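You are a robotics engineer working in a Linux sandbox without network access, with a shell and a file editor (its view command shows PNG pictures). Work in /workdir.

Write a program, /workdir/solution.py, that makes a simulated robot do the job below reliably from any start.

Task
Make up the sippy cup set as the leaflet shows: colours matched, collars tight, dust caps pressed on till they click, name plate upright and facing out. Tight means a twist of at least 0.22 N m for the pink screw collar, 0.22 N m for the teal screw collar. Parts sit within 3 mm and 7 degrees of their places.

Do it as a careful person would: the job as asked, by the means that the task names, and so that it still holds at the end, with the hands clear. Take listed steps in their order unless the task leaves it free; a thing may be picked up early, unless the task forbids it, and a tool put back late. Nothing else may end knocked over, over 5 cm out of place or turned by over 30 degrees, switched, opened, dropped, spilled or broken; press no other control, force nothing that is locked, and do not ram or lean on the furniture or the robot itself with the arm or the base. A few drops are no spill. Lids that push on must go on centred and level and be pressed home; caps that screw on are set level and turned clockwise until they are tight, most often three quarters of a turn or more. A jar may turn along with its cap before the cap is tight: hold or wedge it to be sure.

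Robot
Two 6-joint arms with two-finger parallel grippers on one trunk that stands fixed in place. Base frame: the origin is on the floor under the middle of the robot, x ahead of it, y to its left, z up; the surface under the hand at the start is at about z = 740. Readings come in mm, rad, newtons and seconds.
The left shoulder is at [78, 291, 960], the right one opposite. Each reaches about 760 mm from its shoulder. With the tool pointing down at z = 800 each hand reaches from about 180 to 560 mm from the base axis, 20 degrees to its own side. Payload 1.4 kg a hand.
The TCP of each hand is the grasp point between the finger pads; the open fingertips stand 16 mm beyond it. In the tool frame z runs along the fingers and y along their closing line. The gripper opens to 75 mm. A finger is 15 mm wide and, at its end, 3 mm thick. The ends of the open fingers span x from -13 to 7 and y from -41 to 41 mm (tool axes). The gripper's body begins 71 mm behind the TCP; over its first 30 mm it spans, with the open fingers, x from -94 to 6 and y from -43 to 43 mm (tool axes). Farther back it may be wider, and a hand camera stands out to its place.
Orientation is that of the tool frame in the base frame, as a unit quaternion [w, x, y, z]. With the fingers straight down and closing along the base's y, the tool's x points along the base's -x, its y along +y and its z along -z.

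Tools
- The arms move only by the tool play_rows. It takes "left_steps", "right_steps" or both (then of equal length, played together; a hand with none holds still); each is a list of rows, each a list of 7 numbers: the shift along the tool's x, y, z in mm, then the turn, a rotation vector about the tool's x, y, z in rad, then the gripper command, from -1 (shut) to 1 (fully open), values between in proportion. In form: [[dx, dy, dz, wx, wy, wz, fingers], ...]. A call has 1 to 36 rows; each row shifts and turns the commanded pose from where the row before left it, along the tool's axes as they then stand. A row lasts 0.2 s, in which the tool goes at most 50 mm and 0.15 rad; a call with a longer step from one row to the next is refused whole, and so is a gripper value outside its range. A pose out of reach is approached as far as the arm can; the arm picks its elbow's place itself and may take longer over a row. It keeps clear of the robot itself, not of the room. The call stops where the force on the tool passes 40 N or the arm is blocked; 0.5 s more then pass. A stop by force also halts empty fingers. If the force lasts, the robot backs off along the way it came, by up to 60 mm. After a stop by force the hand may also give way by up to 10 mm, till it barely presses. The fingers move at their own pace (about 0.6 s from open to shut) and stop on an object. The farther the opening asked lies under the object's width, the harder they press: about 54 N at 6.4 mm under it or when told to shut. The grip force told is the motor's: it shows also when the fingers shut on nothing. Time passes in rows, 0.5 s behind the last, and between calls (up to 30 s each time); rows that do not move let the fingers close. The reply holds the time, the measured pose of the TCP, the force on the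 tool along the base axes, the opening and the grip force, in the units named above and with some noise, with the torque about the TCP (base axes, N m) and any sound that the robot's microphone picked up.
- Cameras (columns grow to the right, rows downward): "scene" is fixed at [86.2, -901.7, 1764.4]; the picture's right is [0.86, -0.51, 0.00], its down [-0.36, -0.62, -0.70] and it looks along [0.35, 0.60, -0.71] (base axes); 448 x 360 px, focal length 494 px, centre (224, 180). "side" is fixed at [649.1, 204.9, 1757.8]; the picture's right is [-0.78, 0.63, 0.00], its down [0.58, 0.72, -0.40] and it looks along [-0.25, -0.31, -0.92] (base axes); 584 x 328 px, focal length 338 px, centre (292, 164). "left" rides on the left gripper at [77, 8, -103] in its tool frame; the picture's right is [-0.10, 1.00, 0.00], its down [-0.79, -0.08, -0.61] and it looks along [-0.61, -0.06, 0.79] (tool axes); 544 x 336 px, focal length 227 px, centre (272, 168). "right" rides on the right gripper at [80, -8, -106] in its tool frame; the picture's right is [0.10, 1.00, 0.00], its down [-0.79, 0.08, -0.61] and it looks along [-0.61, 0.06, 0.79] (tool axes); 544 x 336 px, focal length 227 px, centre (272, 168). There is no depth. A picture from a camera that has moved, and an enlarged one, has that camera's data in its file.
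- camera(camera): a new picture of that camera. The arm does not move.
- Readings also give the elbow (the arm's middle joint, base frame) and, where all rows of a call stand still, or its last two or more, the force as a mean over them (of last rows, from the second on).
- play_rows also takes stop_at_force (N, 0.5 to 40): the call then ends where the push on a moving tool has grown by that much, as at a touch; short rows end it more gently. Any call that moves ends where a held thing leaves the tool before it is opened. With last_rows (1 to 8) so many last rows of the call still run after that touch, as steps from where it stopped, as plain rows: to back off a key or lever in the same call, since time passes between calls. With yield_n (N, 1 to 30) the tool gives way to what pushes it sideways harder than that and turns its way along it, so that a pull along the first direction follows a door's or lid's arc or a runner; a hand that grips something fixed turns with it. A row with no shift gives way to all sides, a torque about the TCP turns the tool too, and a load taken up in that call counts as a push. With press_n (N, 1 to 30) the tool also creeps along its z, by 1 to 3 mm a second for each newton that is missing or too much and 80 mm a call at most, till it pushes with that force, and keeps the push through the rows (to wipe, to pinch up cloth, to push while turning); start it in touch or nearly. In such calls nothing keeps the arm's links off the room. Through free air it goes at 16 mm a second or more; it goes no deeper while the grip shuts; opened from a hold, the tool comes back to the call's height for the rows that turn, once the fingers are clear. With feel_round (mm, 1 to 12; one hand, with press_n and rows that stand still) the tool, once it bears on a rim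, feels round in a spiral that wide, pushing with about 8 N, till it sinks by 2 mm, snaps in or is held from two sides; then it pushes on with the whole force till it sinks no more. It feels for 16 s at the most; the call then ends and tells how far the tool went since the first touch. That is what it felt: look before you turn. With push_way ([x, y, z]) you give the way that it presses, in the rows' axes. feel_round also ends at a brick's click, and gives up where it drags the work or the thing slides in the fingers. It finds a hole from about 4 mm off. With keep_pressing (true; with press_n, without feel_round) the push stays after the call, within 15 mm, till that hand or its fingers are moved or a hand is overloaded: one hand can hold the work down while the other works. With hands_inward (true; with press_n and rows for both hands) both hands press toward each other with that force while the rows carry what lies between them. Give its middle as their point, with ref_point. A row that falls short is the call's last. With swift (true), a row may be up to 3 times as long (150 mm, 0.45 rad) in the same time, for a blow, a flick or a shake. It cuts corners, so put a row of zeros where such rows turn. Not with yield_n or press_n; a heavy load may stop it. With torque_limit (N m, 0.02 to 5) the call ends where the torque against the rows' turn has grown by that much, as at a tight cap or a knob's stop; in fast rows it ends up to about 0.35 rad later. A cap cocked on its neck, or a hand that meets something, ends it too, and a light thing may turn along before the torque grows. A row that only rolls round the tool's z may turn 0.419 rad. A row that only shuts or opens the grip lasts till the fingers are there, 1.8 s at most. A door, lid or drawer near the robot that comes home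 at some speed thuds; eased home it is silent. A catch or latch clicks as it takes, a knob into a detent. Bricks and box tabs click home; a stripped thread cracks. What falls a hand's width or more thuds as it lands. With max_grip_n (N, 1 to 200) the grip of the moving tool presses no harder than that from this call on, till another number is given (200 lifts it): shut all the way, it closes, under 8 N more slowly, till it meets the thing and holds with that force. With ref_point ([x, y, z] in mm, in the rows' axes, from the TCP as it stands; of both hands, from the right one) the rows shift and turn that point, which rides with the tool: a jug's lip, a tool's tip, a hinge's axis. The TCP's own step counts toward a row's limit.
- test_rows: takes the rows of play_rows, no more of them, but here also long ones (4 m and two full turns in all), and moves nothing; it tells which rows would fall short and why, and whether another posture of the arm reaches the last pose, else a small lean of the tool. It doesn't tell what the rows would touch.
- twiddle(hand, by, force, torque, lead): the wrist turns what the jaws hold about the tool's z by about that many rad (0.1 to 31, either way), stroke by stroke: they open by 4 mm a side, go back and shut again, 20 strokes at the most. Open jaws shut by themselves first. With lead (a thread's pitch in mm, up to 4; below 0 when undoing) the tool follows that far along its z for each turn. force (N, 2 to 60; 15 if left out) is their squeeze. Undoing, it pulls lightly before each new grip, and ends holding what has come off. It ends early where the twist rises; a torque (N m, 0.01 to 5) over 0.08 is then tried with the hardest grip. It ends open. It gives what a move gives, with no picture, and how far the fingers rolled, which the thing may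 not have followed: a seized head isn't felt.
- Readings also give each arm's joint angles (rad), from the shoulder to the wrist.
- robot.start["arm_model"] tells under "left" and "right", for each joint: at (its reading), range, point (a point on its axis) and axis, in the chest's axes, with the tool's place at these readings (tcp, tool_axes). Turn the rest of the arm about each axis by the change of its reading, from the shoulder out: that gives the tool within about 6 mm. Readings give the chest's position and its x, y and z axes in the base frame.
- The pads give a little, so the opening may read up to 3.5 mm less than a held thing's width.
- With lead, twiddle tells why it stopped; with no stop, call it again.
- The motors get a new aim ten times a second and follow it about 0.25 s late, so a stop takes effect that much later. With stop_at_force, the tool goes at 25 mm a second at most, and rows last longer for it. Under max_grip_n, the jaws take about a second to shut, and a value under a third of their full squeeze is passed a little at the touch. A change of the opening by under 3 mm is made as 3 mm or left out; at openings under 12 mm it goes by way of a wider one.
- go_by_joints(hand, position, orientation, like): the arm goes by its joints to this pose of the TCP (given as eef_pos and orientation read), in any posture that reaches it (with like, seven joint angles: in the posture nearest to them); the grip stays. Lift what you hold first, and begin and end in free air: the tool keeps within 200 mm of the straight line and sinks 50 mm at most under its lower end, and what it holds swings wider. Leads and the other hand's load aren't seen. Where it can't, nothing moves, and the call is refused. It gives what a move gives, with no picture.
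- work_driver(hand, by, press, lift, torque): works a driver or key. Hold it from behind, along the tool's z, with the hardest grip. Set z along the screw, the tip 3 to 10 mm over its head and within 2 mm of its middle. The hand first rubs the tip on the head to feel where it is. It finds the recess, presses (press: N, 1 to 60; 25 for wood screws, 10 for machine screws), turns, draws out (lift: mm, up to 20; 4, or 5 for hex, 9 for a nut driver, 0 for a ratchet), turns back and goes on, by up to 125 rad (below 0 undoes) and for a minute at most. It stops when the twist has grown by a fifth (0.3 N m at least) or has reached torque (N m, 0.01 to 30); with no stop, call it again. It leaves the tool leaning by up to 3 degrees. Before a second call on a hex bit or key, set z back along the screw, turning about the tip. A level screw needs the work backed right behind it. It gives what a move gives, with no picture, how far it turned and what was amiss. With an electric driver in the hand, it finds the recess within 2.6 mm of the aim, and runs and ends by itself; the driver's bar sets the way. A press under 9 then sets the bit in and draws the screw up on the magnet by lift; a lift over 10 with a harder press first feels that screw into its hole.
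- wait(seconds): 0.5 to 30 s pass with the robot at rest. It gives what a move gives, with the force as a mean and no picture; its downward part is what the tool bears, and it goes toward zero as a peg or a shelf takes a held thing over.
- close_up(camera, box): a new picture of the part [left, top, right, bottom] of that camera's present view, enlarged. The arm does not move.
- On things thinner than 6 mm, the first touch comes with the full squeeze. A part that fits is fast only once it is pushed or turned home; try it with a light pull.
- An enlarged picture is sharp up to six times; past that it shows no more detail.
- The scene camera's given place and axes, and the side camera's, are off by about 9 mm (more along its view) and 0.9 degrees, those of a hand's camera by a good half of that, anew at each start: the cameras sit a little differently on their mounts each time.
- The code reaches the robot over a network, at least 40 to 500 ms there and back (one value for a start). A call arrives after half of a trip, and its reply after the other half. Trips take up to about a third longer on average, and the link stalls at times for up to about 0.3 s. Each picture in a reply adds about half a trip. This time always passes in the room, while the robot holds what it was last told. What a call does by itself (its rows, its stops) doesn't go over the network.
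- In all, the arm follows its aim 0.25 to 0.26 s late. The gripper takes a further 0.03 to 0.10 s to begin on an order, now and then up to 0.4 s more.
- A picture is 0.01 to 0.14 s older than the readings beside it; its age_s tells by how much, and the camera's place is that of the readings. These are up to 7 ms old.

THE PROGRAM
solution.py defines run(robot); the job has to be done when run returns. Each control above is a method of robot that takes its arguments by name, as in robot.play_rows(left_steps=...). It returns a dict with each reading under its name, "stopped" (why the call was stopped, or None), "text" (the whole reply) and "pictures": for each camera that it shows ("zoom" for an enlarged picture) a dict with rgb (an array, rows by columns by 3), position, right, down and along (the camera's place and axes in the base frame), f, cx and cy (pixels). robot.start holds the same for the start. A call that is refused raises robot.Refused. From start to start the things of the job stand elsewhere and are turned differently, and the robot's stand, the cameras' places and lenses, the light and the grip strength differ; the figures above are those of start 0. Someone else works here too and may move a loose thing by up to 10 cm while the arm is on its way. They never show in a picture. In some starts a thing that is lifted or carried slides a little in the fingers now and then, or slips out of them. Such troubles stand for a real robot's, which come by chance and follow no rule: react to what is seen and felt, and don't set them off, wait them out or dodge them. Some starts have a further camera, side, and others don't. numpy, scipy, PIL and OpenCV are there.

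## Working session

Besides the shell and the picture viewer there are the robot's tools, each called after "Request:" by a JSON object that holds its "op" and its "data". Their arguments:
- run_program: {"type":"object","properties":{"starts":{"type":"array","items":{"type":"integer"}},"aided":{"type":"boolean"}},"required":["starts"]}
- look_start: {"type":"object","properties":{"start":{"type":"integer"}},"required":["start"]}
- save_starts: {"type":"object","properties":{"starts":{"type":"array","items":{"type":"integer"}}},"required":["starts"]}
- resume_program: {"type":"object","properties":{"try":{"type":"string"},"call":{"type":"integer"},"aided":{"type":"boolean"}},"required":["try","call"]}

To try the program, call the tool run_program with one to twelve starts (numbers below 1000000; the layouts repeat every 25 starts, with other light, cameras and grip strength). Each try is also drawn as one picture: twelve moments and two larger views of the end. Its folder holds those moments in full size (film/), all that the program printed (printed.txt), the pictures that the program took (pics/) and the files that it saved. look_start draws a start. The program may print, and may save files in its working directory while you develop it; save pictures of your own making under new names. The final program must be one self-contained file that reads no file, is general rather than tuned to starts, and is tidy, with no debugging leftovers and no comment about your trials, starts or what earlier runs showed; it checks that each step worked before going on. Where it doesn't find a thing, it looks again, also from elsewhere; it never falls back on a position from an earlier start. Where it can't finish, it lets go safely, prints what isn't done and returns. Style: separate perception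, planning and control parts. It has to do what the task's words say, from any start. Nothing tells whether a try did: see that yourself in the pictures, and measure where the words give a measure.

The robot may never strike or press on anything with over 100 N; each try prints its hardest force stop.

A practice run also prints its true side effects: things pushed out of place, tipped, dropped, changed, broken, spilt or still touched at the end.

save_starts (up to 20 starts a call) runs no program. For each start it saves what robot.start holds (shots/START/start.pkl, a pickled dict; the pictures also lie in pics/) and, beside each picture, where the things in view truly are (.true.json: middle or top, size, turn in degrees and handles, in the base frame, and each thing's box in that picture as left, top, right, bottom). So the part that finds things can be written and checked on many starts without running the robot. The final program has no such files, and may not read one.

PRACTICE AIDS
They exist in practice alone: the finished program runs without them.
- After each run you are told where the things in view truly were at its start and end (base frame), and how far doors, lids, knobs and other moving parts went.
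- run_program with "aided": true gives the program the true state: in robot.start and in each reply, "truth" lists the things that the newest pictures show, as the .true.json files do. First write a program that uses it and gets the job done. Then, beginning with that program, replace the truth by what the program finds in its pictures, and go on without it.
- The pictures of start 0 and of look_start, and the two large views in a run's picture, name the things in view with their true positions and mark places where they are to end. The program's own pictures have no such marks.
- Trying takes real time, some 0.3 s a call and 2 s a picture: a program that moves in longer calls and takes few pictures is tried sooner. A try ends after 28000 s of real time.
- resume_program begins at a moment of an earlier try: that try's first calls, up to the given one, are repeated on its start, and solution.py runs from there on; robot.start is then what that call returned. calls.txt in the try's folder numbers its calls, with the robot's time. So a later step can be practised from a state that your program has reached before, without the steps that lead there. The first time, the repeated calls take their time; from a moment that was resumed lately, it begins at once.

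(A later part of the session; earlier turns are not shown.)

```bash
cd /workdir; ls; ls tmp | head -50; cp -r src tmp/src_v13; awk 'length>120' src/*.py; wc -l src/*.py
```

```text
dev
pics
runs
shots
solution.py
src
start0
tmp
50_wall.py
a.png
a.txt
a0.png
a1.png
a5.png
b.png
b.txt
b3_0.pkl
b3_0.txt
b3_1.pkl
b5_0.txt
b5_1.txt
cal.pkl
ch0.pkl
ch1.pkl
e1.py
e2.py
e3.py
e4.py
f0.txt
f1.txt
f_base.txt
f_new.txt
final_v6.py
gt0.pkl
gt1.pkl
locks0.pkl
locks1.pkl
m_scene0.png
m_scene1.png
m_side0.png
m_side1.png
meas0.pkl
o0.txt
o1.txt
o2.txt
p0.txt
p1.txt
plates.pkl
prep_1.pkl
prep_103.pkl
prep_104.pkl
prep_105.pkl
prep_107.pkl
prep_114.pkl
prep_118.pkl
prep_122.pkl
prep_15.pkl
prep_8.pkl
    13 src/00_head.py
   110 src/10_geometry.py
    83 src/15_linkage.py
   170 src/20_shapes.py
    62 src/30_models.py
    62 src/32_gripper.py
   384 src/40_vision.py
   170 src/44_calibration.py
   196 src/46_finding.py
   110 src/47_tracking.py
   134 src/48_scene.py
   110 src/49_eye.py
    90 src/50_grasps.py
   235 src/52_planner.py
    80 src/70_arm.py
   240 src/72_hand.py
    86 src/74_skills.py
   246 src/80_job.py
     7 src/90_run.py
  2588 total
```

```bash
cd /workdir; cat src/80_job.py src/90_run.py
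```

```text
# ======================================================================
# The job.
# ======================================================================

# Where each hand looks from: x, y to its own side, z, yaw to its own side and outward tilt in degrees.
LOOKOUTS = [(305, 250, 980, 0, 0), (305, 430, 980, 10, 0), (305, 70, 980, -10, 3),
            (440, 250, 975, 0, 25), (430, 70, 975, -10, 25), (440, 420, 975, 5, 25)]
MOST_MOVES = 24
# How many mishaps a step may have before the other colour gets its turn, round by round.
PATIENCE = (1, 2, 3)


class Job:
    """Each step is a method that makes one move toward its end and tells whether that is reached."""

    def __init__(self, robot):
        self.scene = Scene()
        self.hands = {side: Hand(robot, side, self.scene) for side in ("left", "right")}
        self.planners = {side: hand.planner for side, hand in self.hands.items()}
        self.threads, self.clicked = {}, set()
        # A fit that has nothing to go on raises a ValueError.
        self.mishaps = Mishap, robot.Refused, ValueError

    def use(self, side):
        """Gives a hand, with the other one out of its way."""
        for hand in self.hands.values():
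            if hand.side != side:
                hand.park()
        return self.hands[side]

    def choose(self, plan, what):
        """The hand for which a planning function gives the least cost, and what it planned."""
        plans = {side: plan(planner) for side, planner in self.planners.items()}
        side = min(plans, key=lambda s: plans[s][0] + 2 * self.hands[s].parked)
        if np.isinf(plans[side][0]):
            raise Mishap(f"no hand can {what}")
        return self.use(side), plans[side][1]

    # ---- taking stock

    def shoot(self, hand, swerve=0):
        """Pictures of a hand's side of the table, each with the arm's reading."""
        shots = []
        for x, y, z, yaw, tilt in LOOKOUTS:
            reading = pointing((x, hand.sign * y - 1.5 * swerve, z), (hand.sign * yaw + swerve) * DEG, tilt * DEG)
            tool = hand.eye.calibration.tool(reading)
            if np.isfinite(hand.planner.strain(tool[None], slack=1.0)[0]):
                hand.reach(tool, OPENING, within=25)
                shots.append((hand.eye.picture(), hand.arm.reading))
        return shots

    def overviews(self, swerve):
        return [hand.eye.overview(*shot) for hand in map(self.use, self.hands) for shot in self.shoot(hand, swerve)]

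    def first_views(self):
        """Looks the table over with both hands, and learns the cameras, the board's place and the clutter."""
        series = []
        for hand in map(self.use, self.hands):
            pictures, readings = zip(*self.shoot(hand))
            hand.eye.adapt(pictures)
            series.append((hand.eye.calibration, [hand.eye.view(picture) for picture in pictures], readings))
        views = [view for _, own, _ in series for view in own]
        board = self.scene.put(Thing("board", "board", guess_board(views)))
        for calibration, own, readings in series:
            lock_on(calibration, own, readings, board)
        self.scene.clutter = Clutter(views)
        return views

    def survey(self):
        """Finds all the loose things. Where a part is missing, it looks from other sides as well."""
        views = self.overviews(0) if "board" in self.scene.things else self.first_views()
        self.scene.take_stock(views)
        for swerve in (35, -35):
            if any(thing.kind != "block" for thing in self.scene.missing()):
                views += self.overviews(swerve)
                self.scene.take_stock(views)

    def part(self, name):
        if name not in self.scene.things:
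            raise Mishap(f"the {name} is not to be seen")
        return self.scene.things[name]

    def inspect(self, thing, steps=(), axis=None):
        hand, viewpoint = self.choose(lambda planner: planner.viewpoint(thing, axis), f"look at the {thing.name}")
        hand.inspect(thing, viewpoint, steps)

    # ---- steps

    def seat(self, thing):
        """What a part goes on, and its pose in the frame of that."""
        self.scene.carry_riders()
        anchor, seat = self.scene.seat(thing)
        return self.part(anchor), seat

    def place(self, kind, colour):
        """Brings a part to its seat, by way of other places and the other hand if need be."""
        thing = self.part(f"{colour} {kind}".strip())
        if thing.name in self.scene.riders:
            return True
        anchor, seat = self.seat(thing)
        if not sits(thing, anchor.pose @ seat):
            move = plan_move(thing, anchor.pose @ seat, self.scene, self.planners)
            if move is None:
                raise Mishap(f"no hand can bring the {thing.name} to its place")
            hand = self.use(move.side)
            hand.take(thing, move.grasp)
            if not move.final:
                self.put_by(hand, move.pose)
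                return False
            thing = hand.set_down(anchor, seat)
            if kind != "plate" and hand.eye.look(thing, steps=askew(thing)) and sits(thing, anchor.pose @ seat):
                return self.mount(thing)
        self.inspect(thing, askew(thing), thing.pose[:3, 1] if kind == "plate" else None)
        return sits(thing, anchor.pose @ seat) and self.mount(thing)

    def mount(self, thing):
        anchor, seat = self.seat(thing)
        spin = heading(thing.pose) - heading(anchor.pose) if thing.kind == "ring" else 0
        self.scene.mount(thing, turned(anchor.pose @ seat, UP * spin))
        return True

    def put_by(self, hand, pose):
        anchor = support(pose, self.scene)
        thing = hand.set_down(anchor, inv(anchor.pose) @ pose)
        if not hand.eye.look(thing, steps=() if thing.kind == "plate" else askew(thing)):
            self.scene.stale = True
        elif thing.kind != "plate":
            self.scene.put(stood(thing, self.scene.others(thing)))

    def screw_on(self, colour):
        name = f"{colour} collar"
        if name not in self.scene.riders:
            self.threads[colour] = Thread()
        if not self.place("collar", colour):
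            return False
        collar, cup, thread = self.part(name), self.part(f"{colour} cup"), self.threads[colour]
        hand, (grasp, angle) = self.choose(lambda planner: planner.turn(collar, -STROKE), f"turn the {name}")
        screw(hand, collar, grasp, -angle, thread)
        hand.look(collar)
        height = (collar.pose - cup.pose)[2, 3]
        self.scene.mount(collar, shifted(cup.pose, UP * height))
        if thread.tight and height > COLLAR_DOWN + 3:
            thread.twists.clear()
        return thread.tight

    def square_rings(self, _):
        """Turns the rings until their handles run along the stand. Turning one may jog the other."""
        rings = [self.part(name) for name in self.scene.riders]
        return all([self.square(ring) for ring in rings if ring.kind == "ring"])

    def square(self, ring):
        self.inspect(ring)
        angle = wrap(heading(self.part("stand").pose) - heading(ring.pose), np.pi)
        cup, seat = self.seat(ring)
        self.scene.mount(ring, turned(cup.pose @ seat, -UP * angle))
        if abs(angle) < 3 * DEG:
            return True
        hand, (grasp, angle) = self.choose(lambda planner: planner.turn(ring, angle), f"turn the {ring.name}")
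        swivel(hand, ring, grasp, angle)
        return False

    def cap_on(self, colour):
        name = f"{colour} cap"
        with self.listening(name):
            if not self.place("cap", colour):
                return False
        if name not in self.clicked:
            cap = self.part(name)
            hand, poke = self.choose(lambda planner: planner.best(cap, POKES), f"press the {name}")
            with self.listening(name):
                press_on(hand, cap, poke)
        if name not in self.clicked:
            del self.scene.riders[name]
            raise Mishap(f"the {name} did not click")
        return True

    @contextlib.contextmanager
    def listening(self, name):
        """Notes a part as clicked home if a click is heard meanwhile."""
        before = [hand.arm.clicks for hand in self.hands.values()]
        try:
            yield
        finally:
            if before != [hand.arm.clicks for hand in self.hands.values()]:
                self.clicked.add(name)

    # ---- carrying the steps out

    def free_hands(self):
        """Sets down whatever is held and backs both hands off."""
        for hand in self.hands.values():
            if hand.held:
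                with contextlib.suppress(*self.mishaps):
                    hand.rise(hand.handling.lift)
            if hand.held:
                stations = sorted(way_stations(hand.load, self.scene), key=lambda pose: hand.best_hold(pose)[0])
                for pose in stations[:2] + [hand.source]:
                    with contextlib.suppress(*self.mishaps):
                        if hand.held:
                            self.put_by(hand, pose)
            with contextlib.suppress(*self.mishaps):
                if hand.held:
                    hand.abandon()
                hand.withdraw()

    def achieve(self, step, colour, patience):
        """Repeats a step until it is done or has had so many mishaps. Tells whether it got done."""
        for _ in range(MOST_MOVES):
            try:
                if self.scene.stale:
                    self.survey()
                if step(colour):
                    return True
            except self.mishaps as mishap:
                print(f"Taking stock: {mishap}.")
                self.free_hands()
                patience, self.scene.stale = patience - 1, True
                if not patience:
                    break
        return False

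    def make_up(self):
        """Does the leaflet's steps in their order. Gives those that are not done."""
        stages = [("put the {} cup into its well", functools.partial(self.place, "cup"), COLOURS),
                  ("put on the {} handle ring", functools.partial(self.place, "ring"), COLOURS),
                  ("put a spout on the {} cup", functools.partial(self.place, "spout"), COLOURS),
                  ("screw the {} collar tight", self.screw_on, COLOURS),
                  ("turn {} handles along the stand", self.square_rings, ["all"]),
                  ("put the name plate into its slot", functools.partial(self.place, "plate"), [""]),
                  ("press on the {} dust cap", self.cap_on, COLOURS),
                  ("leave {} handles along the stand", self.square_rings, ["all"])]
        undone, stuck = [], set()
        for words, step, colours in stages:
            left = [colour for colour in colours if colour not in stuck]
            for patience in PATIENCE:
                left = [colour for colour in left if not self.achieve(step, colour, patience)]
            undone += [words.format(colour) for colour in colours if colour in left or colour in stuck]
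            if step != self.square_rings:
                stuck.update(left)
        return undone

    def clear_off(self):
        self.free_hands()
        for hand in self.hands.values():
            with contextlib.suppress(*self.mishaps):
                hand.park()
def run(robot):
    job = Job(robot)
    try:
        undone = job.make_up()
    finally:
        job.clear_off()
    print("Not done: " + "; ".join(undone) + "." if undone else "The sippy cup set is made up.")
```

```bash
cd /workdir; cat dev/x_dbg.py; cat dev/build.py; python3 dev/build.py 99 dev/x_dbg.py; wc -l solution.py
```

```text
import pickle,time,traceback,os,sys
np.set_printoptions(precision=1,suppress=True,linewidth=200,legacy="1.25")
LOGF=open('log.txt','w');PICS=[];CALLS=[0];TRUTH={};Q={}
def log(*a): print('[%d]'%CALLS[0],*a,file=LOGF,flush=True)
class Spy:
    def __init__(s,r): s.r=r;s.start=r.start;s.Refused=r.Refused
    def __getattr__(s,n):
        f=getattr(s.r,n)
        def g(**k):
            CALLS[0]+=1;o=f(**k)
            for t in o.get('truth') or []: TRUTH[t['name']+(str(round(t['centre'][1]/60)) if 'spout' in t['name'] or 'block' in t['name'] else '')]=t
            if n not in('camera','close_up'):
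                sd='left' if 'left_steps' in k else 'right';Q['clock']=o['clock']
                extra=[l for l in o['text'].split('\n') if l and not l.startswith(('clock','left_','right_','chest','truth','left joints','right joints'))]
                log('   ',n,sd[0],len(k.get(sd+'_steps',[])),{a:b for a,b in k.items() if 'steps' not in a} or '',np.array(o[sd+'_eef_pos']),'F',np.array(o[sd+'_contact_force']),'M',o[sd+'_moment'],'gap',o[sd+'_finger_gap'],o[sd+'_grip_force'],o['stopped'] or '',' '.join(extra)[:400])
            return o
        return g
def _draw(im,view,P,col):
    for u in view.project(P)[0]:
        if abs(u).max()<5000: cv2.circle(im,(int(u[0]*16),int(u[1]*16)),14,col,-1,cv2.LINE_AA,4)
def snap(view,things,others,label):
    im=np.clip(view.rgb,0,255).astype('u1')
    for t,c in zip(things,((255,255,0),(255,0,0),(0,255,0),(0,255,0))):
        if t: _draw(im,view,t.outline(view,others,9)[0],c)
    cv2.putText(im,'%d %s'%(CALLS[0],label),(4,16),0,.5,(0,255,255),1);os.makedirs('dbg',exist_ok=True);cv2.imwrite('dbg/%04d.jpg'%CALLS[0],im[:,:,::-1])
def D(A,B): return difference(A,B)*[1,1,1,57.3,57.3,57.3]
def pack(v): return (cv2.imencode('.png',np.clip(v.rgb,0,255).astype('u1'))[1],v.f,v.centre,v.pose)
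def things_of(sc): return [(t.name,t.kind,t.pose,t.doubt,t.colour) for t in sc.others()]
_track=track
def track(thing,steps,views,*a):
    p=thing.pose;r=_track(thing,steps,views,*a);Q['stand' if len(views)==1 else 'target']=(round(r[0],2),D(thing.pose,p));return r
_th=track_held
def track_held(*a):
    r=_th(*a);Q['held']=round(r[0],2);return r
_cu=Eye.close_up
def close_up(self,view,P):
    z=_cu(self,view,P);Q['views']=[z,view];return z
Eye.close_up=close_up
_look=Eye.look
def look(self,target=None,held=None,steps=(),spot=None):
    t0=self.tool;p0=target and target.pose;h0=held and held.pose;before=things_of(self.scene)
    for k in('stand','target','held'): Q.pop(k,None)
    ok=_look(self,target,held,steps,spot);views=Q['views'];load=held and held.at(self.tool@held.pose)
    s=Q.get('stand');t=Q.get('target')
    log('look',self.arm.side[0],'' if ok else 'FAIL','dtool',D(self.tool,t0)[:3],*(('|',target.name,t[0],t[1],target.pose[:3,3]) if t else ()),*(('| stand',s[0],s[1][[0,1,5]]) if s else ()),*(('| held',Q['held'],D(held.pose,h0)) if held else ()))
    snap(views[0],[target,load],self.scene.others()+([load] if load else []),'%s %s'%(target and target.name,t and t[0]))
    PICS.append(dict(call=CALLS[0],views=[pack(v) for v in views],mount=self.calibration.mount,gap=self.arm.gap,target=target and target.name,held=held and (held.name,held.kind,held.pose,held.colour,h0,held.doubt),things=things_of(self.scene),before=before,p0=p0))
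    return ok
Eye.look=look
def _wrap(cls,name,fmt):
    f=cls[name] if isinstance(cls,dict) else getattr(cls,name)
    def g(*a,**k):
        log('>',name,fmt(*a))
        try: return f(*a,**k)
        except Mishap as e: log('! ',name,e);raise
    if isinstance(cls,dict): cls[name]=g
    else: setattr(cls,name,g)
_wrap(Hand,'approach',lambda s,t,g:(s.side,t.name,g.family,t.pose[:3,3],round(lean(t.pose)/DEG)))
_wrap(Hand,'line_up',lambda s,a,seat,h,w:(h,w))
_wrap(Hand,'lower',lambda s,a,seat,h,*f:(h,f,'miss',D(shifted(a.pose@seat,UP*h),s.load.pose)))
_wrap(Hand,'set_down',lambda s,a,seat:(a.name,(a.pose@seat)[:3,3]))
_wrap(Hand,'peck',lambda *a:'')
_wrap(Hand,'withdraw',lambda s:s.side if s.grasp else '-')
_wrap(Hand,'travel',lambda s,T,*a:(s.side,T[:3,3]))
_wrap(Job,'survey',lambda s:'')
_wrap(Job,'inspect',lambda s,t,*a:t.name)
_wrap(globals(),'screw',lambda h,c,g,a,t:(c.name,g.family,round(a/DEG),round(t.angle/DEG)))
_wrap(globals(),'swivel',lambda h,c,g,a:(c.name,g.family,round(a/DEG)))
_wrap(globals(),'press_on',lambda h,c,g:(c.name,g.family))
_note=Thread.note
def note(self,step,twist):
    _note(self,step,twist);log('twist',round(self.angle/DEG),'%.2f'%twist,'run %.2f'%np.median(self.running),'snug'*bool(self.snug),'TIGHT'*bool(self.tight))
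Thread.note=note
_sits=sits
def sits(t,p):
    r=_sits(t,p)
    if length((t.pose-p)[:3,3])<40: log('sits',t.name,r,D(t.pose,p))
    return r
_find=Scene.find
def find(self,thing,views):
    was=self.things.get(thing.name);was=was and was.pose;_find(self,thing,views);t=self.things.get(thing.name)
    if was is None or t is None or length((was-t.pose)[:3,3])>3: log('find',thing.name,t and t.pose[:3,3],t and round(lean(t.pose)/DEG),'was',None if was is None else was[:3,3])
Scene.find=find
_loc=Eye.locate
def locate(self,picture,reading,*a):
    n=self.calibration.slides;prior=self.calibration.camera(reading)[0];v,d=_loc(self,picture,reading,*a)
    if self.calibration.slides>n: log('MISHAP(no) board slid',self.arm.side,D(v.pose,prior))
    elif np.array_equal(v.pose,prior): log('board not made out')
    return v,d
Eye.locate=locate
_hs=has_strayed
def has_strayed(t,*a):
    r=_hs(t,*a)
    if r: log('MISHAP(no) strayed',t.name)
    return r
_stock=Scene.take_stock
def take_stock(self,views):
    pickle.dump(([(*pack(v),v.mount) for v in views],things_of(self),self.riders,self.clutter.outside),open('survey_%d.pkl'%CALLS[0],'wb'));_stock(self,views)
Scene.take_stock=take_stock
_ach=Job.achieve
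def achieve(self,step,*a):
    nm=(step.args[0] if hasattr(step,'args') else step.__name__)+' '+a[0]
    if SKIP:
        if SKIP[0]==nm: SKIP.pop()
        return True
    log('STEP',nm);r=_ach(self,step,*a);log('DONE' if r else 'FAILED',nm,'clock',Q.get('clock'));save_state(self,nm);return r
Job.achieve=achieve;SKIP=[]
_fh=Job.free_hands
def free_hands(self):
    e=sys.exc_info()[1]
    if e: log('MISHAP',e)
    _fh(self)
Job.free_hands=free_hands
def save_state(job,tag):
    S=dict(things=things_of(job.scene),riders=job.scene.riders,clutter=job.scene.clutter.outside,call=CALLS[0],hands={},tag=tag,rim=True)
    for s,h in job.hands.items():
        c=h.eye.calibration;S['hands'][s]=dict(balance=h.eye.balance,told=c.told_mount,mount=c.mount,sights=[(tuple(x[0]),*x[1:]) for x in c.sights],slides=c.slides,solver=c.solver,weights=getattr(c,'weights',None),fix=h.eye.fix,aim=h.arm.aim,sag=h.arm.sag,jaws=h.arm.jaws,parked=h.parked)
    pickle.dump(S,open('state_%d.pkl'%CALLS[0],'wb'))
def restore(job,S):
    if not S.get('rim'):
        S['things']=[(a[0],a[1],a[2]@frame(UP*46) if a[1]=='ring' else a[2],*a[3:]) for a in S['things']];S['riders']={n:p@frame(UP*46) if 'ring' in n else p for n,p in S['riders'].items()}
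    job.scene.things={a[0]:Thing(*a) for a in S['things']};job.scene.clutter.outside=S['clutter'];job.scene.riders=S['riders'];job.scene.stale=False
    for s,h in job.hands.items():
        d=S['hands'][s];c=h.eye.calibration;h.eye.balance=d['balance'];c.told_mount=d['told'];c.mount=d['mount'];c.slides=d.get('slides',0);c.sights=[Sight(Posture(*x[0]),*x[1:]) if len(x)==3 else Sight(Posture(x[0],x[1][:,[3,4,5,0,1,2,*range(6,x[1].shape[1])]],0),*x[2:]) for x in d['sights']];c.solver=d['solver'];c.weights=d['weights'];h.eye.fix=d['fix'];h.arm.aim=d['aim'];h.arm.jaws=d['jaws'];h.arm.sag=d['sag'];h.parked=d['parked']
def load_state(robot,run,call):
    S=pickle.load(open(f'/workdir/runs/{run}/state_{call}.pkl','rb'));now=robot.start;robot.start=st=pickle.load(open(f'/workdir/runs/{run}/start.pkl','rb'));job=Job(robot);robot.start=now
    pickle.dump(st,open('start.pkl','wb'));restore(job,S);CALLS[0]=S['call'];SKIP.append(S['tag']);o=robot.wait(seconds=0.5)
    for h in job.hands.values(): h.arm.note(o)
    return job
_run=run
def main(robot): _run(robot)
def resume(robot,run,call):
    job=load_state(robot,run,call);print(job.make_up());job.clear_off()
def run(robot):
    robot=Spy(robot);t0=time.time()
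    if 'arm_model' in robot.start: pickle.dump(robot.start,open('start.pkl','wb'))
    try: main(robot)
    except Exception: log(traceback.format_exc());print(traceback.format_exc()[-600:])
    pickle.dump(PICS,open('looks.pkl','wb'));log('T',time.time()-t0,'cpu',time.process_time())
def tr(n):
    t=TRUTH.get(n);return t and (t['centre'],t['yaw'],t['tilt'])
import glob,sys
def source(upto=99,extra=()):
    fs=[f for f in sorted(glob.glob('/workdir/src/*.py')) if int(f.split('/')[-1][:2])<=upto]
    return '\n\n\n'.join(open(f).read().strip('\n') for f in fs+list(extra))+'\n'
if __name__=='__main__':
    upto=int(sys.argv[1]) if len(sys.argv)>1 else 99
    s=source(upto,sys.argv[2:]); compile(s,'solution.py','exec'); open('/workdir/solution.py','w').write(s); print(len(s.split('\n')),'lines')
2768 lines
2767 solution.py
```

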